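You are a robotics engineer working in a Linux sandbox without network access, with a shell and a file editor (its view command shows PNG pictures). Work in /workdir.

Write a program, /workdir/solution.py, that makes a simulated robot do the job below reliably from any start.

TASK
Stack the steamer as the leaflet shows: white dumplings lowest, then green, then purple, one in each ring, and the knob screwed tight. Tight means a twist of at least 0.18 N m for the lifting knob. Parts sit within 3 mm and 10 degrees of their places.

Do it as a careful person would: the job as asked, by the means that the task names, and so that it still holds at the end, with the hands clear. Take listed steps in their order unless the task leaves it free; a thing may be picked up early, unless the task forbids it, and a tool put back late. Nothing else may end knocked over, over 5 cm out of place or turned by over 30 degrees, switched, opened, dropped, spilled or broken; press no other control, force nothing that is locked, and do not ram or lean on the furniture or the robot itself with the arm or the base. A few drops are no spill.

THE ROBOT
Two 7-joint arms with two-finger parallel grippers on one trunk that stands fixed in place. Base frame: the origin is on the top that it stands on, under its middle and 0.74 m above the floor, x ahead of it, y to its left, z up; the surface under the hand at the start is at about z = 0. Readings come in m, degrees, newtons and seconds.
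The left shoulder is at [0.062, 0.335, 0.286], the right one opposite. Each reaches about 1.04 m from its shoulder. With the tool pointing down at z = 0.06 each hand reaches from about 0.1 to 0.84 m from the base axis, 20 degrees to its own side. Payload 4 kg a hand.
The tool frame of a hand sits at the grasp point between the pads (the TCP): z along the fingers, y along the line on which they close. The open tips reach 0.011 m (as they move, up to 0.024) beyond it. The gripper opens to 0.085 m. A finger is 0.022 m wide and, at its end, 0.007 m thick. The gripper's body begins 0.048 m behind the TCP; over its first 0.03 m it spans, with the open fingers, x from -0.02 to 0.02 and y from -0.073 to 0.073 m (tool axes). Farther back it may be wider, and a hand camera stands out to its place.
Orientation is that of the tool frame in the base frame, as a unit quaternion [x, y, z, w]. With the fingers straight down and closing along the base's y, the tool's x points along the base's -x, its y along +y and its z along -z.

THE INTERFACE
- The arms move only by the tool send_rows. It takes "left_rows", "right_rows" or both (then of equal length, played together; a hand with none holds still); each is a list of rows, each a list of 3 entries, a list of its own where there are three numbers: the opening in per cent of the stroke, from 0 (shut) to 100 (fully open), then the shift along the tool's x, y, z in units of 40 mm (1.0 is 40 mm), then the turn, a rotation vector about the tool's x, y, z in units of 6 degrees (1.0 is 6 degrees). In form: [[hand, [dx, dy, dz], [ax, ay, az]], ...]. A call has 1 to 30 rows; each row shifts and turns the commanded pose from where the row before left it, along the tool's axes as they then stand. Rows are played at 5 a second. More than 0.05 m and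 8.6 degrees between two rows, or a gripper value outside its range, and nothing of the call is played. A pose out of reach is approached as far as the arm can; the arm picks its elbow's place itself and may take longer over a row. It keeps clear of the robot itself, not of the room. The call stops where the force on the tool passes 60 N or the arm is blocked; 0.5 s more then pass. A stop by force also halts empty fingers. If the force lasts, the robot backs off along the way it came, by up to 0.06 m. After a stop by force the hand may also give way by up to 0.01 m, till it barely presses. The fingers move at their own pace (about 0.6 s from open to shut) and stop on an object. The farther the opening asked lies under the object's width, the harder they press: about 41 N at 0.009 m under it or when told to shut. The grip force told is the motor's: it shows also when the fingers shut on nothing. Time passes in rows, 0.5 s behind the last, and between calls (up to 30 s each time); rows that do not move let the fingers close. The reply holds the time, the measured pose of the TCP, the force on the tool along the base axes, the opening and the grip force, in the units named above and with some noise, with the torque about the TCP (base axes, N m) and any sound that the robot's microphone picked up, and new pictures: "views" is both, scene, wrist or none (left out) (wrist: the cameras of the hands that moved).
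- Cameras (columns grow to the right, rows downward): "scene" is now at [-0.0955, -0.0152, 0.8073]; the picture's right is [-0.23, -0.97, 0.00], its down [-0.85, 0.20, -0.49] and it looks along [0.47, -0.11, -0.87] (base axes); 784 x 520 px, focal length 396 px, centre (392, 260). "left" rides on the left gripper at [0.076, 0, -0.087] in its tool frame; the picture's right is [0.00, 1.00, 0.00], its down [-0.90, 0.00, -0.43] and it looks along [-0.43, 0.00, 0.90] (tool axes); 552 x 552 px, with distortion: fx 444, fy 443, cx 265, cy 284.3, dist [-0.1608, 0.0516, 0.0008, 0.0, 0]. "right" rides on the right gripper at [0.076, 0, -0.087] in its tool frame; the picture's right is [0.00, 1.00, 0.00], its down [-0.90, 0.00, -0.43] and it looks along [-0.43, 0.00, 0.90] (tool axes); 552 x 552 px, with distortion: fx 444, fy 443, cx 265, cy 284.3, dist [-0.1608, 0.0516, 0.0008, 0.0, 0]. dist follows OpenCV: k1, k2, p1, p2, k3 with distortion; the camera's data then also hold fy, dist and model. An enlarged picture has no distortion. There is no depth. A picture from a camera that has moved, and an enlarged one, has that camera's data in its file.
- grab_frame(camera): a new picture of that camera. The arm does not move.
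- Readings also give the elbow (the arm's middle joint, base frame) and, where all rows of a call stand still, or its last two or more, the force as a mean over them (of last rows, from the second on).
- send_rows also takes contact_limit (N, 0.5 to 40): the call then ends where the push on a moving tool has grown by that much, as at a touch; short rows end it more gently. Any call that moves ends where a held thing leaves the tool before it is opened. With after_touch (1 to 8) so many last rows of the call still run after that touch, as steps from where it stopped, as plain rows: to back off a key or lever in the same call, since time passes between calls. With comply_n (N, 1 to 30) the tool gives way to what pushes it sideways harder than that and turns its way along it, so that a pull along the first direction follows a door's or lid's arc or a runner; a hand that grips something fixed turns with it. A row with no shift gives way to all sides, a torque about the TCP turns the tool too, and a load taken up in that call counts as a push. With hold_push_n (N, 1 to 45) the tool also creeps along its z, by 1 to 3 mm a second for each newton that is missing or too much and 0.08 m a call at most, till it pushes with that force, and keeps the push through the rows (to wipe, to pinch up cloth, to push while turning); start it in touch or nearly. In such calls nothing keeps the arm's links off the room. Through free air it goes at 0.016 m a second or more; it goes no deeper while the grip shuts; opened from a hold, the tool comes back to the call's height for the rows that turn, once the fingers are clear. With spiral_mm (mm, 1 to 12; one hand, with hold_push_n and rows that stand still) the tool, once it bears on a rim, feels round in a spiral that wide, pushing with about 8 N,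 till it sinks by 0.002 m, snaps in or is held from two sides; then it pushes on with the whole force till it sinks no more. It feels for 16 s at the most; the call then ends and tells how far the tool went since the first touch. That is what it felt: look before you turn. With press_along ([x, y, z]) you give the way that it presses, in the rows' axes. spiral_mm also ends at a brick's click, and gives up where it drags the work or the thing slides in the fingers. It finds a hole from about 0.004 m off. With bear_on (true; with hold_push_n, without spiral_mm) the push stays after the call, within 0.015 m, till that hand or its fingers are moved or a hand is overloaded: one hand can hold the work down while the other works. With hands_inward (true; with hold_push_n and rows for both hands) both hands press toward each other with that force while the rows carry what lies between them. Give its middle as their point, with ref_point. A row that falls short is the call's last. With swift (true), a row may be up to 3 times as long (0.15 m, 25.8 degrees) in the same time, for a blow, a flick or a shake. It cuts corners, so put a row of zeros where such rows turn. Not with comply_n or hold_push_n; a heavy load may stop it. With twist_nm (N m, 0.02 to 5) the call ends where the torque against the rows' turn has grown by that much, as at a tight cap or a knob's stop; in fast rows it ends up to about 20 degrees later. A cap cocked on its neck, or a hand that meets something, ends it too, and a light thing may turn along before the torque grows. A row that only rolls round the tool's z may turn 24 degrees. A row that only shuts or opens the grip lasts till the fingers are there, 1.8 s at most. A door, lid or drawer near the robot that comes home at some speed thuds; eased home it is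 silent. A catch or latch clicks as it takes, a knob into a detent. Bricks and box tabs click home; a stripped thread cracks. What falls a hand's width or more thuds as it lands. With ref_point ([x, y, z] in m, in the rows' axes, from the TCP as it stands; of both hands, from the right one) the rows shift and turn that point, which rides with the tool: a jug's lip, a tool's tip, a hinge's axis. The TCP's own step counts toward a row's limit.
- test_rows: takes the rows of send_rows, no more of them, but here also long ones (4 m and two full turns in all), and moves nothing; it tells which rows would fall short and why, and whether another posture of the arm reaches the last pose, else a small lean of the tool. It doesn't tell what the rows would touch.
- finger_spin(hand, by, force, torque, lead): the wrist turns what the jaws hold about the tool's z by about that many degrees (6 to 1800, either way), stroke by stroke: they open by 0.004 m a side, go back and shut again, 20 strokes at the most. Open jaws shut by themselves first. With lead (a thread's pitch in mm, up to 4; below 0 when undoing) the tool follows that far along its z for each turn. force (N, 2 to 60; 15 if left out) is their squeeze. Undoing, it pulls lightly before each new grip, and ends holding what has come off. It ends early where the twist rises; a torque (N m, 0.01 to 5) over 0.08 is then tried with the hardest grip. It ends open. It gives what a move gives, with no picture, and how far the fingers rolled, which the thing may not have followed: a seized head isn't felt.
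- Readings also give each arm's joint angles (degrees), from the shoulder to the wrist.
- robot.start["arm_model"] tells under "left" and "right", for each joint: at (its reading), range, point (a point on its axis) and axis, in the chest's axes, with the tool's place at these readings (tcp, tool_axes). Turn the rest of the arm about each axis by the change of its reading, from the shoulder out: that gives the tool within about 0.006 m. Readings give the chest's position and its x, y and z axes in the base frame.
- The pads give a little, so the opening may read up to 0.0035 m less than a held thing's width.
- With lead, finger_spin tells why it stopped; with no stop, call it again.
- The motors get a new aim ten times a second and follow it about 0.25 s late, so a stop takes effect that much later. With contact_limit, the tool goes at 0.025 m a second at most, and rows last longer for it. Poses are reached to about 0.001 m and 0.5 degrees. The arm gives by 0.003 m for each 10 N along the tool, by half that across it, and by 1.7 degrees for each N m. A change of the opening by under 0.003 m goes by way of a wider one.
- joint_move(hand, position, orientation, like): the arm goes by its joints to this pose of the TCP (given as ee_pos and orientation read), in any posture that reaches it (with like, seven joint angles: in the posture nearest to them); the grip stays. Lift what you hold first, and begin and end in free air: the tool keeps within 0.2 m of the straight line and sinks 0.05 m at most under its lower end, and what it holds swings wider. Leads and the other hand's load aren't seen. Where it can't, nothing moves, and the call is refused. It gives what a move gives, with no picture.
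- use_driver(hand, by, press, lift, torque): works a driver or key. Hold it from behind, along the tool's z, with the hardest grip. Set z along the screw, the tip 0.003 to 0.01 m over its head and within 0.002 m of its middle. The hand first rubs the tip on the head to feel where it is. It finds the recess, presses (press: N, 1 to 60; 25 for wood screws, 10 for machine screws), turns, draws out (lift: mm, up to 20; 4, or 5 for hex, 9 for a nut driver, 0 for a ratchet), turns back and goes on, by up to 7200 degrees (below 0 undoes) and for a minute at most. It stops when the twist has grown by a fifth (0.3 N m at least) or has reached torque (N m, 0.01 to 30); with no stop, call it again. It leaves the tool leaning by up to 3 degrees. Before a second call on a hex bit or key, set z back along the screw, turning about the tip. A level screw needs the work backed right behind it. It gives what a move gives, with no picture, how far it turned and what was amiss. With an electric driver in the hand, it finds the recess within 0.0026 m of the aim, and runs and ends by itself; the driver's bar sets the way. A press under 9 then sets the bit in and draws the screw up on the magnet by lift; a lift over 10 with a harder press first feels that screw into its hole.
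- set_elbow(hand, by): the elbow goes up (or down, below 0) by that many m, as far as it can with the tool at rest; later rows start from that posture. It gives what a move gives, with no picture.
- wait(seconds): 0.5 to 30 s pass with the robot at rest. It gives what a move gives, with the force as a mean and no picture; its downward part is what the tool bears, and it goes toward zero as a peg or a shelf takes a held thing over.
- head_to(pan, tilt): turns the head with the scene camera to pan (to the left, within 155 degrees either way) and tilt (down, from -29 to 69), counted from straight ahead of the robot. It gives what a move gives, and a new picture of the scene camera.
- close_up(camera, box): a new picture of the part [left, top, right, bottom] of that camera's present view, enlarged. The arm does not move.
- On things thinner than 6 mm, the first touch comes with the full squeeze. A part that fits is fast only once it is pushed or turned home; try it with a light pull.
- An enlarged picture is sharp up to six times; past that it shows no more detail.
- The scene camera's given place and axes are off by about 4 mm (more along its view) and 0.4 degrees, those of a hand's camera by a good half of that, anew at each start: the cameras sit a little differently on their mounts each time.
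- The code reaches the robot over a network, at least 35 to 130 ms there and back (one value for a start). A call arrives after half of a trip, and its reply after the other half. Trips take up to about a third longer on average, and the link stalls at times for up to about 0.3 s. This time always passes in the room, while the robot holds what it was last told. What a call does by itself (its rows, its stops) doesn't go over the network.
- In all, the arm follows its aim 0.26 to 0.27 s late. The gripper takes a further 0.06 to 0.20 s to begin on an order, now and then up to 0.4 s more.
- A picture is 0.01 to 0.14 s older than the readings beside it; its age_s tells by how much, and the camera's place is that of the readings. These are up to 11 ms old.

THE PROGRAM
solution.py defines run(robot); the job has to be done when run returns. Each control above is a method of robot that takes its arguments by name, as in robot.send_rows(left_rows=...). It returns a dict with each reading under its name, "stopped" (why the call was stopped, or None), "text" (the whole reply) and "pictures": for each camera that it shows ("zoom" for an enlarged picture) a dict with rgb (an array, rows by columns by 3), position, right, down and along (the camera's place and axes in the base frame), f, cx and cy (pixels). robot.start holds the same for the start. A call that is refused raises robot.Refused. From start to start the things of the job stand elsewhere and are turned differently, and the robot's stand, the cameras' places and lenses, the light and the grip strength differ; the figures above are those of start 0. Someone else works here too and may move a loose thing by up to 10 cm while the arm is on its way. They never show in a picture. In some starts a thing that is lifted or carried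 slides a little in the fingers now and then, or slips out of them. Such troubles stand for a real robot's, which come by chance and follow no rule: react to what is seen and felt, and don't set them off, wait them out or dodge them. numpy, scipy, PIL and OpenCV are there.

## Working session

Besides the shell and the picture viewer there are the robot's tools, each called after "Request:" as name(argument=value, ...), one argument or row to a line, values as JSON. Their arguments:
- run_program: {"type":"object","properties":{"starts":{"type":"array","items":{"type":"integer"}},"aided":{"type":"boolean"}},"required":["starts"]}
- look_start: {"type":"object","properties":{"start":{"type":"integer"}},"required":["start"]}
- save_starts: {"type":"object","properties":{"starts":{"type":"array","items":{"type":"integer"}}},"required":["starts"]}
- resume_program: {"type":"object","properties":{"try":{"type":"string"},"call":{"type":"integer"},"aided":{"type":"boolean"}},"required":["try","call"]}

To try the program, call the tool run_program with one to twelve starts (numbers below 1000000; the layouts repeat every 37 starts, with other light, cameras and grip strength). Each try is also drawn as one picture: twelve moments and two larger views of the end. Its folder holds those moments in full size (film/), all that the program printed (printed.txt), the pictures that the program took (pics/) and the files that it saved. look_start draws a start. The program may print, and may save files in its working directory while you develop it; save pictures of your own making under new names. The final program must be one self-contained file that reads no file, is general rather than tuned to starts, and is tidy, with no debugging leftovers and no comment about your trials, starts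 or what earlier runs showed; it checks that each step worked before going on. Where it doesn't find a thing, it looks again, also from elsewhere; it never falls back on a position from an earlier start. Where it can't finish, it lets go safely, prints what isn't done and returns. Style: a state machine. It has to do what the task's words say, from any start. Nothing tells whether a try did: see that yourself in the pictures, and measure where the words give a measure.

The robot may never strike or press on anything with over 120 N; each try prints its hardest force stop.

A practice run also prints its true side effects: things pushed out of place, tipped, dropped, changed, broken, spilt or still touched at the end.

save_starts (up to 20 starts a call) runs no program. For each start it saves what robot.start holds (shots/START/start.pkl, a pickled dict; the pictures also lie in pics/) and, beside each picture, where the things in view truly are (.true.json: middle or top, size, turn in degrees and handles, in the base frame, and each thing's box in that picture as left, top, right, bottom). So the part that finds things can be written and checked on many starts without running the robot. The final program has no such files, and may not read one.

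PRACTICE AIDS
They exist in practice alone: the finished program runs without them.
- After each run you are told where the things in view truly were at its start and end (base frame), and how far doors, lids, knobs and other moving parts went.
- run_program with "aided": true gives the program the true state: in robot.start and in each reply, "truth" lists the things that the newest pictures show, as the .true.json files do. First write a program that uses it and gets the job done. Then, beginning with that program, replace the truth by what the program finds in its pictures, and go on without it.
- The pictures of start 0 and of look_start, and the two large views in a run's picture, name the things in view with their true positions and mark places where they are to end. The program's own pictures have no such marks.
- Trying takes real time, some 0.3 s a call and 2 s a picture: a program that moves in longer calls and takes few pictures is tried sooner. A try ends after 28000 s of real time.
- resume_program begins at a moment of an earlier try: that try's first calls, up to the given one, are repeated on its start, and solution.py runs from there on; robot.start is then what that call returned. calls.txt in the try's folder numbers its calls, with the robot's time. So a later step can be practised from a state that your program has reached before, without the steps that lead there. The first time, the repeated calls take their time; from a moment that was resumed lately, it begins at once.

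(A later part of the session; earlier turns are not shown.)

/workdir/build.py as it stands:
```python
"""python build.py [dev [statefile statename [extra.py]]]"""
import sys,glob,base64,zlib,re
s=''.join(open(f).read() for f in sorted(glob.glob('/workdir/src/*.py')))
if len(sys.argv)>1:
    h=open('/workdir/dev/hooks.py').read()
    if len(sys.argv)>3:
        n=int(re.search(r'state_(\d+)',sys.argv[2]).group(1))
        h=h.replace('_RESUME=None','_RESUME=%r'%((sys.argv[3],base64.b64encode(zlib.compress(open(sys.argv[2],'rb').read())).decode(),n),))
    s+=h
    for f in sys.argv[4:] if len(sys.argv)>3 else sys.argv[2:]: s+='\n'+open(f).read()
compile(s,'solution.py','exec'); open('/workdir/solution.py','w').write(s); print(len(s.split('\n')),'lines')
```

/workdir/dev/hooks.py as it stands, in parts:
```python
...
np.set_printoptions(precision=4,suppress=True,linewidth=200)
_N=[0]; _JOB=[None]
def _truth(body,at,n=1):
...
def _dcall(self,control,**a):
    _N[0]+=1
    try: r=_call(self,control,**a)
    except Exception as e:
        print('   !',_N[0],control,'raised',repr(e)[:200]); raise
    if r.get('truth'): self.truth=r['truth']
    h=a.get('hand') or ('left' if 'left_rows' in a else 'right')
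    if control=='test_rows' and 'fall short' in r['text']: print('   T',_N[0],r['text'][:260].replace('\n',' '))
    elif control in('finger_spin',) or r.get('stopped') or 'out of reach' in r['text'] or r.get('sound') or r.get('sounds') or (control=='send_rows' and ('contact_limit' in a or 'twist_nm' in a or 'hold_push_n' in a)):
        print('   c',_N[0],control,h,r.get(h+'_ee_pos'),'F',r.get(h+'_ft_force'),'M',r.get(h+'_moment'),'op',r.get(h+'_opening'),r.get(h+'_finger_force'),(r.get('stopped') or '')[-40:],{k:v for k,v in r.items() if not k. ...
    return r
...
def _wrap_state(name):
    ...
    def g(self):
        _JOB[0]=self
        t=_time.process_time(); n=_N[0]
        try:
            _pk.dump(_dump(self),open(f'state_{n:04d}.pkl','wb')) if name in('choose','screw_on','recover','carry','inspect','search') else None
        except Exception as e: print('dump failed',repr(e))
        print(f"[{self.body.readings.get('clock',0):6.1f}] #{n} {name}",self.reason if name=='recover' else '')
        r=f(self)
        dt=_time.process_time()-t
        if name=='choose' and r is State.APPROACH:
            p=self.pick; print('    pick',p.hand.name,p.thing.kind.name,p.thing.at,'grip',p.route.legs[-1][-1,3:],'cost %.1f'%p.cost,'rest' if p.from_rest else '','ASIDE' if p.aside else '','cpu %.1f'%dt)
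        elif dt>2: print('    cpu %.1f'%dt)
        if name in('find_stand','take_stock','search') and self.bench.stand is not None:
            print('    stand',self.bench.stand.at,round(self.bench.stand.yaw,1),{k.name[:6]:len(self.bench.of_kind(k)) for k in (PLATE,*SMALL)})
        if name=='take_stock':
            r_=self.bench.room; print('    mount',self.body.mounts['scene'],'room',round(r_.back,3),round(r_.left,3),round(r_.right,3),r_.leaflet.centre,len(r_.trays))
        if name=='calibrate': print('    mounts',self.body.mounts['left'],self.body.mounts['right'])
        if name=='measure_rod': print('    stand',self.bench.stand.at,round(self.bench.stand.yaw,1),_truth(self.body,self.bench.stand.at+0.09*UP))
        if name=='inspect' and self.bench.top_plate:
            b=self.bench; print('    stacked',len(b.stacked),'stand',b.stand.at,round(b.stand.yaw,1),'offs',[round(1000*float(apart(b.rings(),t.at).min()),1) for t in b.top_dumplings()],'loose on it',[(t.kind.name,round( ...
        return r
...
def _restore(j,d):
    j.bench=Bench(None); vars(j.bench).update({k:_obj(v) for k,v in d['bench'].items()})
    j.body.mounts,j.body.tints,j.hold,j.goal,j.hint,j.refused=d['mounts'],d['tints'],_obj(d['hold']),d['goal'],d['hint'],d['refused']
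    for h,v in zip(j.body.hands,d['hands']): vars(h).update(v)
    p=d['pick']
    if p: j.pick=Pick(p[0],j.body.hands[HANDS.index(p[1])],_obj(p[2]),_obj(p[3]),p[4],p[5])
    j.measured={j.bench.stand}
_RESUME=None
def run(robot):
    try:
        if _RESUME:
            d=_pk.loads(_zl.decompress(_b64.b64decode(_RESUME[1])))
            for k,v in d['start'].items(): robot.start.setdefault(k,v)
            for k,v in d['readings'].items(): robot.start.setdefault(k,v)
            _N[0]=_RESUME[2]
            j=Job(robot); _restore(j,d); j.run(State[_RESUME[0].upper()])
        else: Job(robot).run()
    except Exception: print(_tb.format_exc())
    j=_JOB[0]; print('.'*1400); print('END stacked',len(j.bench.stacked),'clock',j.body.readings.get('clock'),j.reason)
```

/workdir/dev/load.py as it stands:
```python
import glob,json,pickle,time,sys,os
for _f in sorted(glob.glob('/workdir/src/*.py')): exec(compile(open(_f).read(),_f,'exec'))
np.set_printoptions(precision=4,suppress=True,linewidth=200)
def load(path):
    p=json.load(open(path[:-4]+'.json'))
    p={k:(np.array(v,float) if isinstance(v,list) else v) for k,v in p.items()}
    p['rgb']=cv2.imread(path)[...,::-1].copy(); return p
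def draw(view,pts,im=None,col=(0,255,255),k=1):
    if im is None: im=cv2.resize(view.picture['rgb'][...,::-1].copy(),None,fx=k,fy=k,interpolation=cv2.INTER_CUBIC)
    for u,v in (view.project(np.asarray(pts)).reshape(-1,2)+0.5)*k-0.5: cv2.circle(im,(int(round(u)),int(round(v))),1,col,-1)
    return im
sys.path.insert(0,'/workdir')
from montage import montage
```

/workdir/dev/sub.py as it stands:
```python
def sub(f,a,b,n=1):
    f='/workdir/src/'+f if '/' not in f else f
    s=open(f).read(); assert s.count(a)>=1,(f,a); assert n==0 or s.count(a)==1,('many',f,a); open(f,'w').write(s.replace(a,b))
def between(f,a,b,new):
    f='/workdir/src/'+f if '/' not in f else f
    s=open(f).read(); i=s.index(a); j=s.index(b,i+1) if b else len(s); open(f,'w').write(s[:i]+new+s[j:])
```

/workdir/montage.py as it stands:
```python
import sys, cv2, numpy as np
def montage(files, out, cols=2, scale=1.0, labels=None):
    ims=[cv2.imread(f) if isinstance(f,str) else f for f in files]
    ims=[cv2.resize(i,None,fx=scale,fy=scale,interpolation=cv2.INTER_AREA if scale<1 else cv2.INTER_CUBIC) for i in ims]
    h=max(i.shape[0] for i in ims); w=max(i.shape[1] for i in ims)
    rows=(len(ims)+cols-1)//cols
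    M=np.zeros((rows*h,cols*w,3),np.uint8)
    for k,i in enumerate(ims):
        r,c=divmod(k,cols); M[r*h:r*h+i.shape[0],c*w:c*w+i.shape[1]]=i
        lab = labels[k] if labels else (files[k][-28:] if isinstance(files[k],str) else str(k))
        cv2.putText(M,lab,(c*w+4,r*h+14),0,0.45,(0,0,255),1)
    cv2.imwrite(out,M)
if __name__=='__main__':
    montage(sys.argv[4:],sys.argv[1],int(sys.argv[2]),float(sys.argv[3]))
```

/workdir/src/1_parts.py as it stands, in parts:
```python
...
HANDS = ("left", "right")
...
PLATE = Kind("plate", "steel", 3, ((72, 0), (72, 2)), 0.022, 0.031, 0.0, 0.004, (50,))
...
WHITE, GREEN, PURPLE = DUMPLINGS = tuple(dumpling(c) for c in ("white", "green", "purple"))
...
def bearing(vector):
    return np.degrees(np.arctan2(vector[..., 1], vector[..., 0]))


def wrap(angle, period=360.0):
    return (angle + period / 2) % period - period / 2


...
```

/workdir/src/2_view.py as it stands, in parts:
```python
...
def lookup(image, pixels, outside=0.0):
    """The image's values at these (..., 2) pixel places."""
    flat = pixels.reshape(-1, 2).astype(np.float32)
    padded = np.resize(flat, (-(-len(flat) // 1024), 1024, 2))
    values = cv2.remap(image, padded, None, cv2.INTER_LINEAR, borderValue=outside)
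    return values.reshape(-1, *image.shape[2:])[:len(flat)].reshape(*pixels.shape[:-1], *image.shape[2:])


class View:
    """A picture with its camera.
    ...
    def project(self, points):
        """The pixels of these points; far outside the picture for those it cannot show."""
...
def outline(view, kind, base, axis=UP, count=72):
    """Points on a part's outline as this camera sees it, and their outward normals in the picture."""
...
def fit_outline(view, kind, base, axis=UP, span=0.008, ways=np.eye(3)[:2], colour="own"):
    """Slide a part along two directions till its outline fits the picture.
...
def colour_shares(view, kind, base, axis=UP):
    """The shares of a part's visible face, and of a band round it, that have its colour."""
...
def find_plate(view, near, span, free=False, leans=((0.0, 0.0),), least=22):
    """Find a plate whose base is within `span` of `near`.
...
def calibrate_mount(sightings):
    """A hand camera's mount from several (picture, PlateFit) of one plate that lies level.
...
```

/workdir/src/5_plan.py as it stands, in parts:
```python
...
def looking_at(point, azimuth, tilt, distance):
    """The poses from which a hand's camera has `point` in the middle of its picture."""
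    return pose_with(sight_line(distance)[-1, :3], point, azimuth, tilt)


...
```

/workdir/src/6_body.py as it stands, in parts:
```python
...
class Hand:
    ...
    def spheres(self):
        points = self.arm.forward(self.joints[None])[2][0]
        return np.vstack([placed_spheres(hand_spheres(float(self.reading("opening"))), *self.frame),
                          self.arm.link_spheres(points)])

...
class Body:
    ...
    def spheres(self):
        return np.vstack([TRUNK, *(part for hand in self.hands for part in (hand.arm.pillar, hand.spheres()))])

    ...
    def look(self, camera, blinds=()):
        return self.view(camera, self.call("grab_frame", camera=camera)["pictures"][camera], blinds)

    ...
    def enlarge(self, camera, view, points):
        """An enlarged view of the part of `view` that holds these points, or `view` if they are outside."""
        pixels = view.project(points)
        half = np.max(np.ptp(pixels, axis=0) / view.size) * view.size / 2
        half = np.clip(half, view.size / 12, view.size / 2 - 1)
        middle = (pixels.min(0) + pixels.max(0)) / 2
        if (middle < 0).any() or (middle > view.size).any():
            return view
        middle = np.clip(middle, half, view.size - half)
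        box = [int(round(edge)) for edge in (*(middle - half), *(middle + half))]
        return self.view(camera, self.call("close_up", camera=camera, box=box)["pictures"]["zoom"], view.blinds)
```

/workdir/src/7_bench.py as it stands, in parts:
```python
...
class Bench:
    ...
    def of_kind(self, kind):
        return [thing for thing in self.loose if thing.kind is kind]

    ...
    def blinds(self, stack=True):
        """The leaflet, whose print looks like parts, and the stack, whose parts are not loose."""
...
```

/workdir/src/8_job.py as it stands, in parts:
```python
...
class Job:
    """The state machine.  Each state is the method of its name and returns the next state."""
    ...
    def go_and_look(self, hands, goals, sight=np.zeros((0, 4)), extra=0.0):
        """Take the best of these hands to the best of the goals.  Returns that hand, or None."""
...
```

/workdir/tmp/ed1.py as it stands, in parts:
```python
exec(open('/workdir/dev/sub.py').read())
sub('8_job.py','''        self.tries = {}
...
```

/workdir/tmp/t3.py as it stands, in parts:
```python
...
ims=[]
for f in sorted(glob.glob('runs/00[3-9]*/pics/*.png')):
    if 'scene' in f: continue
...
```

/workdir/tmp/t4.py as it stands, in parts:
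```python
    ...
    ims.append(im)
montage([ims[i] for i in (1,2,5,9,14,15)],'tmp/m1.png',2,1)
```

```bash
cd /workdir; python - <<'EOF'
exec(open('/workdir/dev/sub.py').read())
H='/workdir/dev/hooks.py'
sub(H,"""    if r.get('truth'): self.truth=r['truth']
""","""    if r.get('truth'): self.truth=r['truth']
    if r.get('pictures'): _PICS.append((_N[0],next(iter(r['pictures'])),r.get('truth'),self.spheres()))
""")
sub(H,"_N=[0]; _JOB=[None]","_N=[0]; _JOB=[None]; _PICS=[]")
sub(H,"""not k.startswith(('left_','right_',""","""not k.startswith(('left','right',""")
sub(H,"""(r.get('stopped') or '')[-40:]""","""(r.get('stopped') or '').replace('the force on the tool changed by as much as was asked','TOUCH')[:70].split(';')[0]""")
sub(H,"""    j=_JOB[0]; print('.'*1400); print(""","""    _pk.dump(_PICS,open('pics.pkl','wb'))
    j=_JOB[0]; print(' '*1500); print(""")
EOF
cat >> dev/load.py <<'EOF'
_h=open('/workdir/dev/hooks.py').read(); exec(_h[_h.index('_KINDS='):_h.index('_RESUME=None')])
class Fake:
    class Refused(Exception): pass
    def __init__(s,st): s.start=st
class Run:
    """r=Run(12,0); r.view(call); r.job(call)"""
    def __init__(s,n,start):
        s.d=f'/workdir/runs/{n:03d}_start{start}'
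        calls=[l.split() for l in open(s.d+'/calls.txt') if l[0].isdigit()]
        s.calls=[int(c[0]) for c in calls if c[-1] in('grab_frame','close_up','head_to')]
        files=sorted(f for f in glob.glob(s.d+'/pics/*.png') if '/000_' not in f)
        s.calls=s.calls[-len(files):] if files else []
        s.files=dict(zip(s.calls,files)); s.states=sorted(int(f[-8:-4]) for f in glob.glob(s.d+'/state_*.pkl'))
        s.meta={p[0]:p for p in pickle.load(open(s.d+'/pics.pkl','rb'))} if os.path.exists(s.d+'/pics.pkl') else {}
    def job(s,call):
        n=max([k for k in s.states if k<=call],default=s.states[0]); d=pickle.load(open(f'{s.d}/state_{n:04d}.pkl','rb'))
        j=Job(Fake({**d['start'],**d['readings']})); _restore(j,d); return j
    def camera(s,call):
        k=s.calls.index(call)
        while 'zoom' in s.files[s.calls[k]]: k-=1
        return s.files[s.calls[k]][:-4].split('_')[-1]
    def view(s,call,blinds=False):
        j=s.job(call); c=s.camera(call); pic=load(s.files[call])
        if call in s.meta: rb=s.meta[call][3]
        else: rb=()
        return View(pic,j.body.mounts[c],j.body.tints[c],rb,j.bench.blinds() if blinds else ())
    def truth(s,call): return s.meta[call][2]
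    def show(s,calls,cols=4,scale=0.7,out='tmp/m1.png'): montage([s.files[c] for c in calls],out,cols,scale,[str(c) for c in calls])
EOF
cat > tmp/t.py <<'EOF'
exec(open('/workdir/dev/load.py').read())
a,b=Run(12,0),Run(12,12)
montage([a.files[c] for c in (63,65,72,77,82,121,126,142)]+[b.files[c] for c in (134,136,139,58 if 58 in b.files else b.calls[27])],'tmp/m1.png',4,0.7)
for r,c,p in ((a,65,(0.334,-0.258,0.004)),(a,72,(0.131,-0.131,0)),(a,77,(0.56,-0.396,0)),(a,82,(0.39,-0.513,0)),(b,136,(0.411,-0.145,0.004)),(b,139,(0.178,-0.147,0)),(b,134,(0.411,-0.145,0.004))):
    v=r.view(c); p=np.array(p); rim,n=outline(v,WHITE,p); px=v.project(rim); face=np.vstack([px.mean(0)+s*(px-px.mean(0)) for s in (.3,.55,.8)])
    t=lookup(v.tone,face); print(c,np.percentile(t,[10,50,90],axis=0).T.round(2).tolist(),fit_outline(v,WHITE,p)[1:],colour_shares(v,WHITE,p),v.tint)
EOF
python tmp/t.py; sed -n 8,50p runs/012_start12/printed.txt | cut -c1-150
```

```text
65 [[-0.12, -0.11, -0.07], [0.08, 0.16, 0.18], [-0.37, -0.01, 0.09]] (np.float32(0.43420786), np.float32(1.0)) [np.float32(0.8869298), np.float32(0.0)] [ 0.1743 -0.289   5.0933]
72 [[-0.11, -0.09, -0.03], [0.03, 0.13, 0.15], [-0.36, -0.14, 0.12]] (np.float32(0.3660301), np.float32(1.0)) [np.float32(0.76474243), np.float32(0.0)] [ 0.1743 -0.289   5.0933]
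77 [[-0.13, -0.12, -0.1], [0.14, 0.17, 0.19], [-0.49, -0.06, 0.05]] (np.float32(0.43120423), np.float32(1.0)) [np.float32(0.85535616), np.float32(0.0)] [ 0.1743 -0.289   5.0933]
82 [[-0.13, -0.12, -0.09], [0.15, 0.18, 0.2], [-0.08, 0.11, 0.19]] (np.float32(0.5427722), np.float32(1.0)) [np.float32(0.97313917), np.float32(0.0)] [ 0.1743 -0.289   5.0933]
136 [[-0.12, -0.11, -0.09], [0.1, 0.13, 0.17], [-0.54, -0.23, -0.13]] (np.float32(0.44780344), np.float32(1.0)) [np.float32(0.6839179), np.float32(0.0)] [ 0.1649 -0.322   4.9738]
139 [[-0.13, -0.11, -0.09], [0.11, 0.17, 0.19], [-0.22, -0.05, 0.04]] (np.float32(0.48853716), np.float32(1.0)) [np.float32(0.95141184), np.float32(0.0)] [ 0.1649 -0.322   4.9738]
134 [[-0.13, -0.12, -0.1], [0.12, 0.18, 0.19], [-0.3, 0.01, 0.14]] (np.float32(0.54466003), np.float32(1.0)) [np.float32(0.9282599), np.float32(0.0)] [ 0.1649 -0.322   4.9738]
[  39.1] #27 take_stock 
    stand [ 0.343 -0.016  0.   ] 4.6 {'plate': 3, 'white ': 4, 'green ': 4, 'purple': 4, 'sleeve': 3, 'knob': 1}
    mount [-0.0004 -0.0015  0.0029 -0.0015 -0.0014 -0.0056] room 0.793 0.591 -0.594 [ 0.6558 -0.009   0.1369] 2
[  39.1] #27 choose 
    pick left plate [0.4652 0.1963 0.004 ] grip [-79.7974  50.    ] cost 5.2   cpu 2.1
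[  39.1] #27 approach 
    sight 30 True [0.4649 0.1956 0.004 ] d [-0.287  -0.7622] ('steaming', [0.466, 0.196, 0.013], -35.0, 0)
[  47.1] #30 grasp 
    sight 32 True [0.4652 0.1954 0.004 ] d [ 0.2567 -0.1511] ('steaming', [0.466, 0.196, 0.013], -35.0, 0)
   c 35 send_rows left [0.464, 0.2031, 0.0324] F [0.2, 0.3, 0.2] M [-0.01, -0.02, 0.01] op 0.0317 0.1  {"left joints allow a turn about the tool's z o
[  53.8] #36 carry 
   c 38 send_rows left [0.4634, 0.2032, 0.1484] F [-0.5, 1.3, -0.1] M [0.0, -0.05, 0.0] op 0.0001 27.9 e commanded pose is now the measured one {"left
[  55.8] #38 recover a part slipped
[  58.6] #40 inspect 
[  60.9] #42 measure_rod 
    stand [ 0.3429 -0.0157  0.    ] 4.6 [('steamer ', [0.344, -0.016, 0.093], -85.0, 0)]
[  63.0] #47 choose 
    pick left plate [0.2988 0.3626 0.004 ] grip [-147.2983   50.    ] cost 6.1   cpu 1.7
[  63.0] #47 approach 
    sight 50 True [0.2985 0.3614 0.004 ] d [-0.2886 -1.2062] ('steaming', [0.3, 0.362, 0.013], -90.0, 0)
[  68.0] #50 grasp 
    sight 52 True [0.2987 0.3616 0.004 ] d [0.1966 0.2113] ('steaming', [0.3, 0.362, 0.013], -90.0, 0)
   c 54 send_rows left [0.3064, 0.3661, 0.0319] F [0.2, -0.1, 0.2] M [-0.02, 0.01, -0.01] op 0.0308 0.0  {"left joints allow a turn about the tool's z
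[  73.8] #55 carry 
[  79.6] #58 thread_on 
    held 59 True [-0.2192  0.6709 -0.5666] tilt -0.0 turn 0.1
   c 61 send_rows left [0.3498, -0.0112, 0.2145] F [-1.0, 0.0, -0.7] M [0.01, -0.03, 0.05] op 0.022 34.3  {"left joints allow a turn about the tool's 
   c 62 send_rows left [0.3493, -0.0103, 0.2082] F [1.1, 0.0, -1.8] M [0.0, 0.0, -0.05] op 0.022 34.7  {"left joints allow a turn about the tool's z o
    felt None off [-0.5569  1.0808]
   c 64 send_rows left [0.3502, -0.011, 0.0626] F [-2.6, -1.2, -0.4] M [-0.05, 0.09, 0.0] op 0.022 34.5  {"left joints allow a turn about the tool's z
   c 65 send_rows left [0.35, -0.0107, 0.0604] F [-3.4, -0.8, -0.4] M [-0.02, 0.08, 0.02] op 0.022 34.5  {"left joints allow a turn about the tool's z
   c 66 send_rows left [0.3501, -0.0109, 0.056] F [-1.1, -0.1, 0.9] M [0.01, 0.08, -0.01] op 0.022 34.7 row's line, as far along as the tool got {"lef
    felt 0.3 off [0.2431 0.4808]
[  97.0] #68 inspect 
    stacked 1 stand [ 0.3431 -0.0155  0.    ] 4.6 offs [] loose on it []
[  98.7] #70 choose 
[  98.7] #70 calibrate 
    mounts [-0.0005  0.0014 -0.0007  0.0012  0.0017 -0.0047] [ 0.002   0.0028  0.0038  0.0047 -0.0005 -0.0064]
[ 118.0] #77 choose 
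    pick right white dumpling [ 0.4121 -0.1433  0.004 ] grip [165. -16.] cost 1.3   cpu 0.3
[ 118.0] #77 approach 
    sight 80 True [ 0.4125 -0.1446  0.004 ] d [ 0.392  -1.2368] ('white du', [0.411, -0.145, 0.019], -120.0, 0)
[ 122.0] #80 grasp 
```

View /workdir/tmp/m1.png

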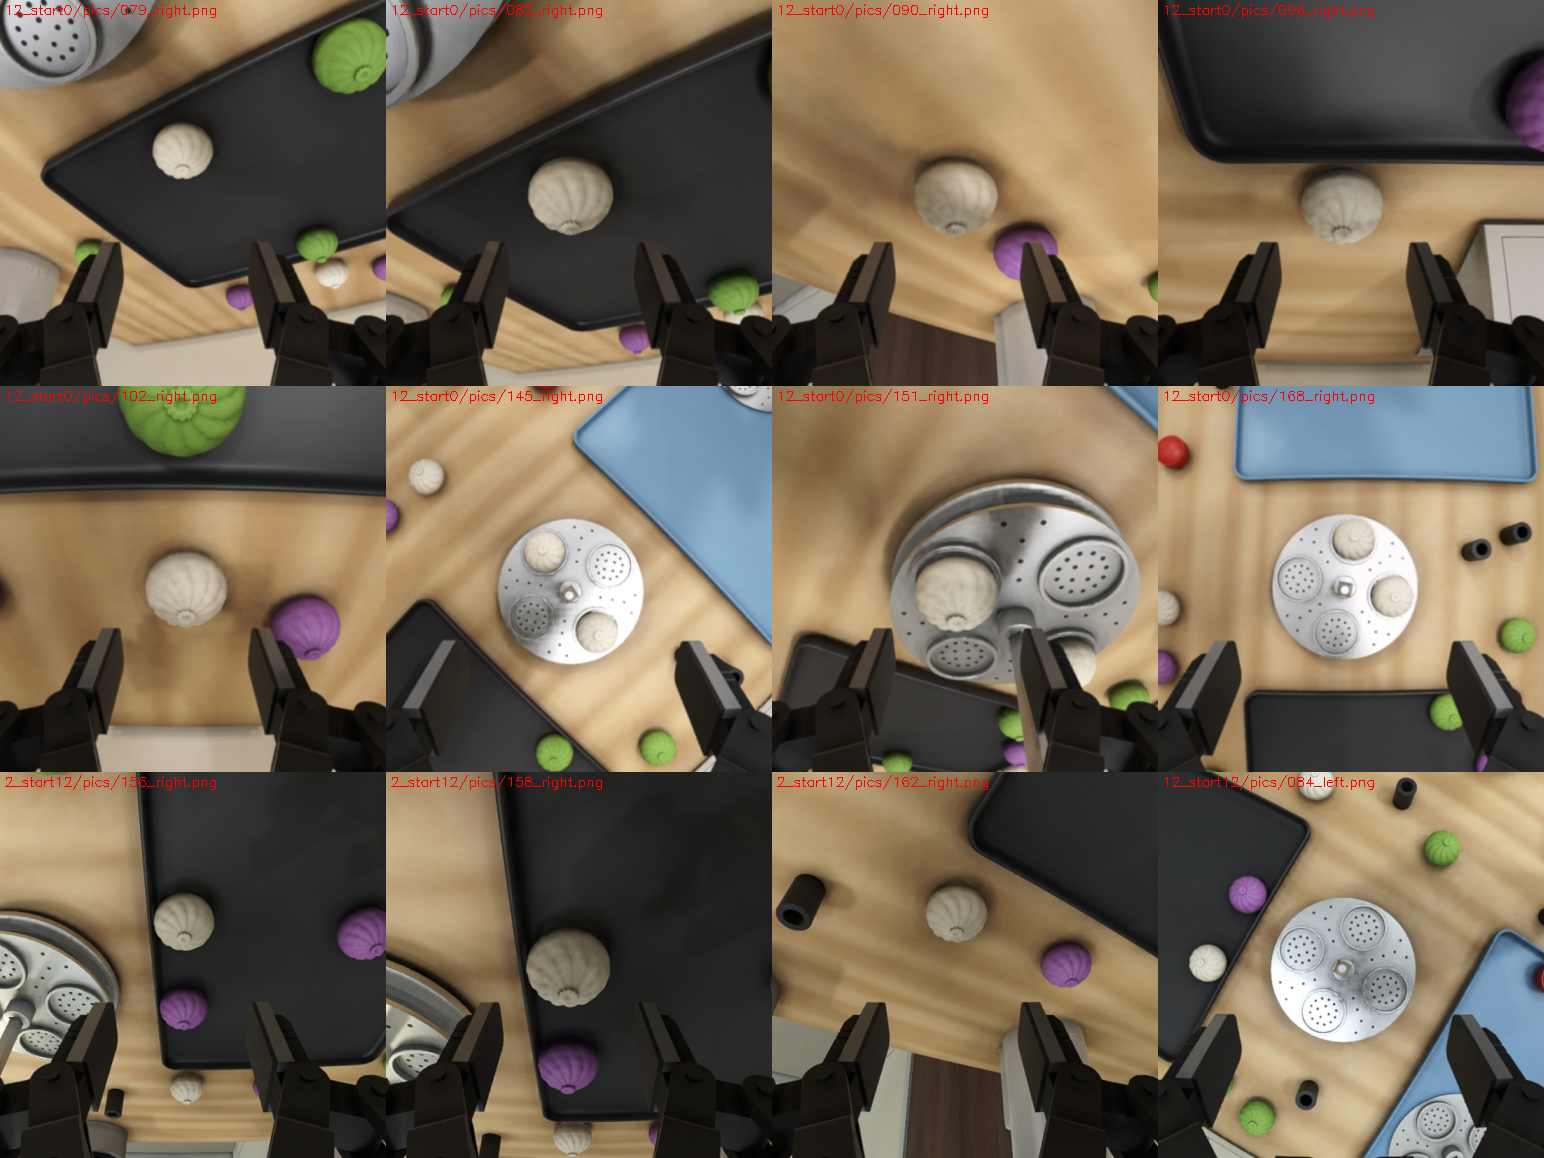

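```bash
cd /workdir; cat > dev/x1.py <<'EOF'
def _x(self):
    body,bench=self.body,self.bench
    plate=min(bench.of_kind(PLATE),key=lambda t:t.at[1]); out=[]
    for hand in body.hands:
        for k,az in enumerate((0,60,120,180,240,300,30,90,150,210,270,330)):
            tilt,dist=((25,0.17),(25,0.3),(0,0.2),(50,0.22),(25,0.17),(-16,0.2))[(k+k//6)%6]
            if not self.go_and_look([hand],looking_at(plate.at,np.array([az]),tilt,dist)): print('no',az); continue
            v=body.look(hand.name); out.append((hand.name,_N[0],hand.joints,hand.frame)); f=find_plate(v,plate.at,0.02)
            print(hand.name,az,tilt,dist,f and (f.at,round(f.yaw,2),len(f.dots)))
    _pk.dump(out,open('x1.pkl','wb'))
    return None
Job.choose=_x
EOF
python build.py dev runs/012_start0/state_0026.pkl choose dev/x1.py
```

```text
2199 lines
```

Request:
resume_program(
  try="012_start0",
  call=26,
)

```text
start 0: the program crashed; ended at 133 s after 40 calls; force stops 0; side effects: none; picture: runs/013_start0/film.png
truly, at the start (base frame, m): steamer stand middle [0.334, -0.107, 0.093], turned 169.0 degrees; steaming plate middle [0.466, 0.262, 0.013], turned -70.0 degrees; white dumpling middle [0.131, -0.131, 0.015], turned 96.0 degrees; white dumpling middle [0.39, -0.513, 0.015], turned -65.0 degrees; white dumpling middle [0.334, -0.258, 0.019], turned -141.0 degrees; white dumpling middle [0.56, -0.396, 0.015], turned 139.0 degrees; spacer sleeve middle [0.474, -0.07, 0.016], turned 18.0 degrees; steaming plate middle [0.466, 0.096, 0.013], turned -35.0 degrees; green dumpling middle [0.177, -0.338, 0.015], turned -18.0 degrees; green dumpling middle [0.525, -0.163, 0.015], turned -148.0 degrees; green dumpling middle [0.388, -0.427, 0.019], turned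 103.0 degrees; green dumpling middle [0.446, -0.244, 0.019], turned 26.0 degrees; spacer sleeve middle [0.19, 0.137, 0.016], turned 124.0 degrees; steaming plate middle [0.3, 0.262, 0.013], turned -90.0 degrees; purple dumpling middle [0.269, -0.519, 0.015], turned -163.0 degrees; purple dumpling middle [0.123, -0.198, 0.015], turned 117.0 degrees
truly, at the end (base frame, m): steamer stand middle [0.334, -0.107, 0.093], turned 169.0 degrees; steaming plate middle [0.466, 0.262, 0.013], turned -70.0 degrees; white dumpling middle [0.131, -0.131, 0.015], turned 96.0 degrees; white dumpling middle [0.334, -0.258, 0.019], turned -141.0 degrees; spacer sleeve middle [0.474, -0.07, 0.016], turned 18.0 degrees; steaming plate middle [0.466, 0.096, 0.013], turned -35.0 degrees; green dumpling middle [0.177, -0.338, 0.015], turned -18.0 degrees; green dumpling middle [0.525, -0.163, 0.015], turned -148.0 degrees; green dumpling middle [0.446, -0.244, 0.019], turned 26.0 degrees; spacer sleeve middle [0.19, 0.137, 0.016], turned 124.0 degrees; steaming plate middle [0.3, 0.262, 0.013], turned -90.0 degrees; purple dumpling middle [0.123, -0.198, 0.015], turned 117.0 degrees; purple dumpling middle [0.457, -0.542, 0.015], turned -4.0 degrees; purple dumpling middle [0.502, -0.312, 0.019], turned 130.0 degrees; spacer sleeve middle [0.52, -0.051, 0.016], turned 24.0 degrees; lifting knob middle [0.14, 0.046, 0.012], turned 84.0 degrees
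20 0 0.2 (array([0.4685, 0.0916, 0.004 ]), np.float64(54.92), 84)
no 180
no 240
right 300 -16 0.2 (array([0.4633, 0.1005, 0.004 ]), np.float64(54.93), 43)
right 30 25 0.3 (array([0.4625, 0.0934, 0.004 ]), np.float64(54.94), 84)
right 90 0 0.2 (array([0.4662, 0.0907, 0.004 ]), np.float64(54.92), 84)
no 150
no 210
right 270 -16 0.2 (array([0.4664, 0.1008, 0.004 ]), np.float64(54.91), 38)
right 330 25 0.17 (array([0.463 , 0.0971, 0.004 ]), np.float64(54.94), 84)
                                                                                                                                                                                                                                                                                                                                                                                                                                                                                                                                                                                                                                                                                                                                                                                                                                                                                                                                                                                                                                                                                                                                                                                                                                                                                                                                                                                                                                                                                                                                                            
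Traceback (most recent call last):
  File "solution.py", line 2185, in run
    j=_JOB[0]; print(' '*1500); print('END stacked',len(j.bench.stacked),'clock',j.body.readings.get('clock'),j.reason)
                                                        ^^^^^^^
AttributeError: 'NoneType' object has no attribute 'bench'
```

```bash
cd /workdir; sed -i 's/            j=Job(robot); _restore/            j=_JOB[0]=Job(robot); _restore/' dev/hooks.py; grep -v '^no' runs/013_start0/printed.txt | head -24 | cut -c1-120; cat > tmp/t.py <<'EOF'
exec(open('/workdir/dev/load.py').read())
d='runs/013_start0'; X=pickle.load(open(d+'/x1.pkl','rb')); F=sorted(f for f in glob.glob(d+'/pics/*.png'))[-len(X):]
near=np.array([0.466,0.096,0.004])
for h in HANDS:
    S=[]
    for x,f in zip(X,F):
        if x[0]==h:
            assert h in f
            p=load(f); S.append((p,find_plate(View(p),near,0.02)))
    m,miss=calibrate_mount(S); print(h,m,miss)
    for p,_ in S:
        f=find_plate(View(p,m),near,0.02); g=find_plate(View(p,m),near,0.02,free=True)
        print('  ',(f.at-near)*1000,round(f.yaw,2),'free',(g.at-near)*1000,round(g.lean,2),'dist %.2f'%np.linalg.norm(p['position']-near),p['age_s'])
EOF
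python tmp/t.py
```

```text
left 0 25 0.17 (array([0.4659, 0.097 , 0.004 ]), np.float64(54.73), 84)
left 60 25 0.3 (array([0.4662, 0.0974, 0.004 ]), np.float64(54.72), 84)
left 120 0 0.2 (array([0.4664, 0.0968, 0.004 ]), np.float64(54.69), 84)
left 240 25 0.17 (array([0.4656, 0.0974, 0.004 ]), np.float64(54.73), 84)
left 300 -16 0.2 (array([0.4653, 0.0981, 0.004 ]), np.float64(54.72), 84)
left 30 25 0.3 (array([0.4662, 0.0972, 0.004 ]), np.float64(54.74), 84)
left 90 0 0.2 (array([0.466 , 0.0967, 0.004 ]), np.float64(54.71), 84)
left 210 25 0.17 (array([0.4657, 0.0974, 0.004 ]), np.float64(54.72), 84)
left 270 -16 0.2 (array([0.4655, 0.0983, 0.004 ]), np.float64(54.71), 84)
left 330 25 0.17 (array([0.4658, 0.097 , 0.004 ]), np.float64(54.74), 84)
right 0 25 0.17 (array([0.4624, 0.0955, 0.004 ]), np.float64(54.94), 84)
right 60 25 0.3 (array([0.4642, 0.0922, 0.004 ]), np.float64(54.94), 84)
right 120 0 0.2 (array([0.4685, 0.0916, 0.004 ]), np.float64(54.92), 84)
right 300 -16 0.2 (array([0.4633, 0.1005, 0.004 ]), np.float64(54.93), 43)
right 30 25 0.3 (array([0.4625, 0.0934, 0.004 ]), np.float64(54.94), 84)
right 90 0 0.2 (array([0.4662, 0.0907, 0.004 ]), np.float64(54.92), 84)
right 270 -16 0.2 (array([0.4664, 0.1008, 0.004 ]), np.float64(54.91), 38)
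right 330 25 0.17 (array([0.463 , 0.0971, 0.004 ]), np.float64(54.94), 84)
                                                                                                                        
Traceback (most recent call last):
left [-0.0019 -0.0014 -0.0004 -0.004   0.0016  0.0054] 0.4967735409902472
   [0.1399 1.2864 0.    ] 54.86 free [0.1445 1.2874 0.1889] 0.05 dist 0.17 0.044
   [0.0983 1.5116 0.    ] 54.88 free [0.0946 1.5161 0.0879] 0.14 dist 0.30 0.032
   [0.1589 0.8762 0.    ] 54.85 free [0.0997 0.9674 0.2562] 0.09 dist 0.20 0.019
   [-0.306   1.0864  0.    ] 54.87 free [-0.3148  1.0764  0.149 ] 0.15 dist 0.17 0.044
   [-0.4112  2.0003  0.    ] 54.88 free [-0.2549  1.7334  0.416 ] 0.05 dist 0.20 0.038
   [0.1346 1.3554 0.    ] 54.88 free [0.1299 1.3576 0.0605] 0.15 dist 0.30 0.024
   [-0.221  0.856  0.   ] 54.87 free [-0.2249  0.8389 -0.0403] 0.09 dist 0.20 0.021
   [-0.3163  1.0708  0.    ] 54.86 free [-0.3224  1.0601 -0.0465] 0.16 dist 0.17 0.049
   [-0.2681  2.1047  0.    ] 54.87 free [-0.2658  1.9438  0.2248] 0.09 dist 0.20 0.028
   [0.1189 1.0759 0.    ] 54.87 free [0.1247 1.0713 0.2972] 0.09 dist 0.17 0.042
right [-0.0004 -0.0039 -0.0005  0.0008  0.0024  0.0004] 0.40213378953139484
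   [ 0.4901 -0.5234  0.    ] 54.92 free [ 0.5055 -0.5141  0.2841] 0.13 dist 0.17 0.043
   [ 0.5334 -0.3214  0.    ] 54.93 free [ 0.5307 -0.3071  0.3642] 0.24 dist 0.30 0.039
   [ 0.2941 -0.5329  0.    ] 54.93 free [ 0.2673 -0.5065  0.0835] 0.22 dist 0.20 0.05
   [-0.2963  0.2663  0.    ] 54.98 free [-0.1932  0.0917  0.2903] 0.2 dist 0.20 0.024
   [ 0.232  -0.7446  0.    ] 54.92 free [ 0.2348 -0.7346  0.2786] 0.19 dist 0.30 0.033
   [ 0.2071 -0.8818  0.    ] 54.93 free [ 0.1961 -0.7916  0.2071] 0.22 dist 0.20 0.026
   [ 0.3317 -0.0162  0.    ] 54.97 free [ 0.3303 -0.3286  0.4349] 0.22 dist 0.20 0.024
   [ 0.5059 -0.9094  0.    ] 54.93 free [ 0.5214 -0.9089  0.044 ] 0.18 dist 0.17 0.051
```

```bash
cd /workdir; cat > tmp/t.py <<'EOF'
exec(open('/workdir/dev/load.py').read())
from itertools import combinations
d='runs/013_start0'; X=pickle.load(open(d+'/x1.pkl','rb')); F=sorted(f for f in glob.glob(d+'/pics/*.png'))[-len(X):]
near=np.array([0.466,0.096,0.004])
def calib2(S):
    fits=[(View(p),f) for p,f in S]
    def misses(m):
        ats,turns=[],[]
        for v,f in fits:
            w=View(v.picture,m); R=w.axes@v.axes.T
            ats.append(w.position+R@(f.at-v.position)); A=R@f.axes
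            turns.append([A[0,2],A[1,2],np.radians(wrap(bearing(A[:,0])-fits[0][1].yaw,90))])
        ats,turns=np.array(ats),np.array(turns)
        return np.concatenate([(ats-[*ats.mean(0)[:2],near[2]]).ravel()/0.0004,(turns-[0,0,turns[:,2].mean()]).ravel()/0.0026,m[:3]/0.0025,m[3:]/0.004])
    return least_squares(misses,np.zeros(6),x_scale=0.001).x
def err(m,m0,dist,down=0.0):
    p=np.array([0,down,dist]); return 1000*((m-m0)[:3]+np.cross((m-m0)[3:],p))
for h in HANDS:
    S=[(load(f)) for x,f in zip(X,F) if x[0]==h]; S1=[(p,find_plate(View(p),near,0.02)) for p in S]; S2=[(p,find_plate(View(p),near,0.02,free=True)) for p in S]
    m1=calibrate_mount(S1)[0]; m2=calib2(S2); print(h,m1,m2,err(m1,m2,0.12,0.03),err(m1,m2,0.3))
    E=[]
    for c in list(combinations(range(len(S)),3))[::3]:
        az=[bearing(-S[i]['down']) for i in c]
        if min(abs(wrap(a-b)) for a,b in combinations(az,2))<50: continue
        a=calibrate_mount([S1[i] for i in c])[0]; b=calib2([S2[i] for i in c])
        E.append([err(a,m2,0.12,0.03),err(a,m2,0.3),err(b,m2,0.12,0.03),err(b,m2,0.3)])
    print(len(E),np.sqrt((np.array(E)**2).mean(0)).round(2).tolist())
    if h=='left':
        r=Run(12,0); p=load(r.files[41]); j=r.job(37); 
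        C=np.array(p['position']); ax=np.column_stack([p['right'],p['down'],p['along']]); 
        for m in (j.body.mounts[h],m1,m2,np.zeros(6)):
            f=find_plate(View(p,m),np.array([0.334,-0.107,0.211]),0.012,free=True); print('  y',1000*(f.at-C)@ax[:,0],f.at,f.lean)
EOF
python tmp/t.py
```

```text
left [-0.0019 -0.0014 -0.0004 -0.004   0.0016  0.0054] [-0.0019 -0.0013 -0.0004 -0.0035  0.0015  0.0035] [-0.0644  0.0003 -0.0514] [ 0.0237  0.0774 -0.0385]
22 [[0.38, 0.59, 0.21], [0.31, 0.91, 0.18], [0.15, 0.21, 0.11], [0.13, 0.19, 0.09]]
  y 0.1441524624905233 [ 0.3317 -0.1049  0.2109] 0.38265264528435866
  y -0.030849710242067785 [ 0.3315 -0.1052  0.2109] 0.3717244977584993
  y 0.01730020570558966 [ 0.3315 -0.1051  0.2109] 0.25772338980546394
  y 1.8278703496876796 [ 0.3313 -0.1033  0.2101] 0.2820432459819608
right [-0.0004 -0.0039 -0.0005  0.0008  0.0024  0.0004] [ 0.     -0.0035 -0.0003  0.003  -0.0002 -0.0001] [-0.1543 -0.1094 -0.1986] [ 0.3264  0.2921 -0.1317]
11 [[0.45, 0.41, 0.09], [0.62, 0.56, 0.14], [0.1, 0.16, 0.07], [0.1, 0.18, 0.07]]
```

```bash
cd /workdir; cat > tmp/t.py <<'EOF'
exec(open('/workdir/dev/load.py').read())
d='runs/013_start0'; X=pickle.load(open(d+'/x1.pkl','rb')); F=sorted(f for f in glob.glob(d+'/pics/*.png'))[-len(X):]
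for x,f in zip(X,F):
    p=load(f); pos,ax=x[3]; A=np.column_stack([p['right'],p['down'],p['along']])
    print(x[0],((p['position']-pos)@ax*1000).round(1),Rotation.from_matrix(ax.T@A).as_euler('xyz',degrees=True).round(2))
for s in range(0,20,3):
    st=pickle.load(open(f'shots/{s}/start.pkl','rb'))
    for h in HANDS:
        p=st['pictures'][h]; ax=Rotation.from_quat(st[h+'_orientation']).as_matrix(); A=np.column_stack([p['right'],p['down'],p['along']])
        print(s,h,((np.array(p['position'])-st[h+'_ee_pos'])@ax*1000).round(1),Rotation.from_matrix(ax.T@A).as_euler('xyz',degrees=True).round(2),p['f'],p['cx'],p['cy'])
EOF
python tmp/t.py
```

```text
left [ 75.7  -1.4 -88. ] [-25.45  -0.04  90.  ]
left [ 76.5  -0.6 -86.9] [-25.39   0.06  90.07]
left [ 76.8   0.3 -87. ] [-25.46   0.03  90.08]
left [ 75.1   0.6 -87.6] [-25.6    0.03  89.97]
left [ 74.7  -0.5 -87.1] [-25.43  -0.03  89.96]
left [ 76.3  -1.  -86.9] [-25.46  -0.02  90.04]
left [ 76.7  -0.3 -87.6] [-25.37   0.13  90.09]
left [ 75.5   0.8 -87.4] [-25.59   0.14  90.01]
left [ 74.6   0.2 -87.1] [-25.54  -0.03  90.01]
left [ 75.2  -0.6 -87.8] [-25.41  -0.08  90.09]
right [ 75.4   0.9 -87.3] [-25.37  -0.14  90.11]
right [ 75.4   0.3 -87.4] [-25.41   0.01  90.07]
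right [ 74.8  -0.1 -87.1] [-25.34   0.08  90.09]
right [ 75.8  -0.1 -87.2] [-25.53  -0.03  89.84]
right [ 75.1   0.5 -87.4] [-25.38  -0.03  89.97]
right [ 75.    0.  -87.3] [-25.41  -0.02  90.06]
right [ 76.3  -0.6 -88. ] [-25.49  -0.07  89.91]
right [ 76.1   0.7 -86.9] [-25.51  -0.05  90.03]
0 left [ 76.    1.2 -87.5] [-25.56   0.11  89.96] 444.0 265.0 284.3
0 right [ 75.5  -0.7 -87. ] [-25.52   0.06  90.01] 444.0 265.0 284.3
3 left [ 77.   -1.  -87.5] [-25.48   0.04  89.95] 444.0 265.0 284.3
3 right [ 75.1   0.4 -87.2] [-25.54   0.    89.94] 444.0 265.0 284.3
6 left [ 75.4  -1.  -87.3] [-25.52  -0.1   89.98] 444.0 265.0 284.3
6 right [ 75.8   0.7 -87.2] [-25.43  -0.11  89.97] 444.0 265.0 284.3
9 left [ 76.4  -0.9 -87.2] [-25.47  -0.    90.07] 444.0 265.0 284.3
9 right [ 75.4   0.6 -87.3] [-25.47   0.02  90.07] 444.0 265.0 284.3
12 left [ 76.6   0.1 -87.4] [-25.48   0.05  89.91] 444.0 265.0 284.3
12 right [ 74.8  -0.1 -87.1] [-25.47   0.05  89.94] 444.0 265.0 284.3
15 left [ 75.5   1.2 -87.6] [-25.45  -0.03  90.  ] 444.0 265.0 284.3
15 right [ 75.9  -0.6 -87.5] [-25.4   -0.03  90.05] 444.0 265.0 284.3
18 left [ 75.9   0.7 -87.5] [-25.49   0.    89.95] 444.0 265.0 284.3
18 right [ 75.3  -0.7 -87. ] [-25.49  -0.06  89.98] 444.0 265.0 284.3
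```

```bash
cd /workdir; cat > tmp/t.py <<'EOF'
exec(open('/workdir/dev/load.py').read())
d='runs/013_start0'; X=pickle.load(open(d+'/x1.pkl','rb')); F=sorted(f for f in glob.glob(d+'/pics/*.png'))[-len(X):]
near=np.array([0.466,0.096,0.004])
def calib2(S):
    fits=[(View(p),f) for p,f in S]
    def misses(m):
        ats,turns=[],[]
        for v,f in fits:
            w=View(v.picture,m); R=w.axes@v.axes.T
            ats.append(w.position+R@(f.at-v.position)); A=R@f.axes
            turns.append([A[0,2],A[1,2],np.radians(wrap(bearing(A[:,0])-fits[0][1].yaw,90))])
        ats,turns=np.array(ats),np.array(turns)
        return np.concatenate([(ats-[*ats.mean(0)[:2],near[2]]).ravel()/0.0004,(turns-[0,0,turns[:,2].mean()]).ravel()/0.0026,m[:3]/0.0025,m[3:]/0.004])
    return least_squares(misses,np.zeros(6),x_scale=0.001).x
for h in HANDS:
    S=[]
    for x,f in zip(X,F):
        if x[0]!=h: continue
        p=load(f); pos,ax=x[3]; new=pos+ax@np.array([0.0757,0,-0.0873]); dd=(p['position']-new)*1000; p['position']=new
        S.append((p,find_plate(View(p),near,0.02,free=True),dd))
    m=calib2([s[:2] for s in S]); print(h,m)
    for p,_,dd in S:
        g=find_plate(View(p,m),near,0.02,free=True); print('  ',((g.at-near)*1000).round(2),round(g.lean,2),'given-new',dd.round(2))
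EOF
python tmp/t.py
```

```text
left [-0.002  -0.0013 -0.0005 -0.0033  0.0016  0.0032]
   [ 0.48 -0.03 -0.4 ] 0.02 given-new [-0.28  1.41  0.65]
   [0.14 0.62 0.18] 0.14 given-new [-0.03  1.07 -0.03]
   [ 0.31 -0.11  0.57] 0.05 given-new [-0.33  1.13 -0.29]
   [-0.1   0.06  0.17] 0.16 given-new [-0.16  0.91  0.03]
   [-0.08  0.54  0.38] 0.1 given-new [-0.05  1.13  0.04]
   [0.13 0.27 0.26] 0.14 given-new [ 0.1   1.22 -0.15]
   [-0.01 -0.02 -0.33] 0.07 given-new [-0.29  0.95  0.31]
   [-0.12  0.18  0.06] 0.11 given-new [-0.2   0.78 -0.04]
   [0.03 0.71 0.12] 0.06 given-new [-0.22  1.13  0.1 ]
   [0.48 0.21 0.1 ] 0.05 given-new [-0.26  0.9   0.26]
right [-0.     -0.0033 -0.0002  0.0033 -0.0003  0.    ]
   [0.61 0.46 0.11] 0.07 given-new [-0.29 -0.92 -0.09]
   [0.12 0.44 0.16] 0.01 given-new [ 0.14 -0.43 -0.05]
   [-0.12  0.09  0.16] 0.02 given-new [ 0.38 -0.83 -0.24]
   [-0.26  0.36  0.34] 0.05 given-new [ 0.09 -0.01 -0.13]
   [0.36 0.42 0.18] 0.08 given-new [-0.2  -0.73 -0.15]
   [ 0.05 -0.27  0.02] 0.06 given-new [ 0.01 -0.72  0.01]
   [-0.15  0.71 -0.17] 0.05 given-new [ 0.62 -0.76  0.46]
   [ 0.29  0.16 -0.  ] 0.02 given-new [ 0.09 -0.9  -0.22]
```

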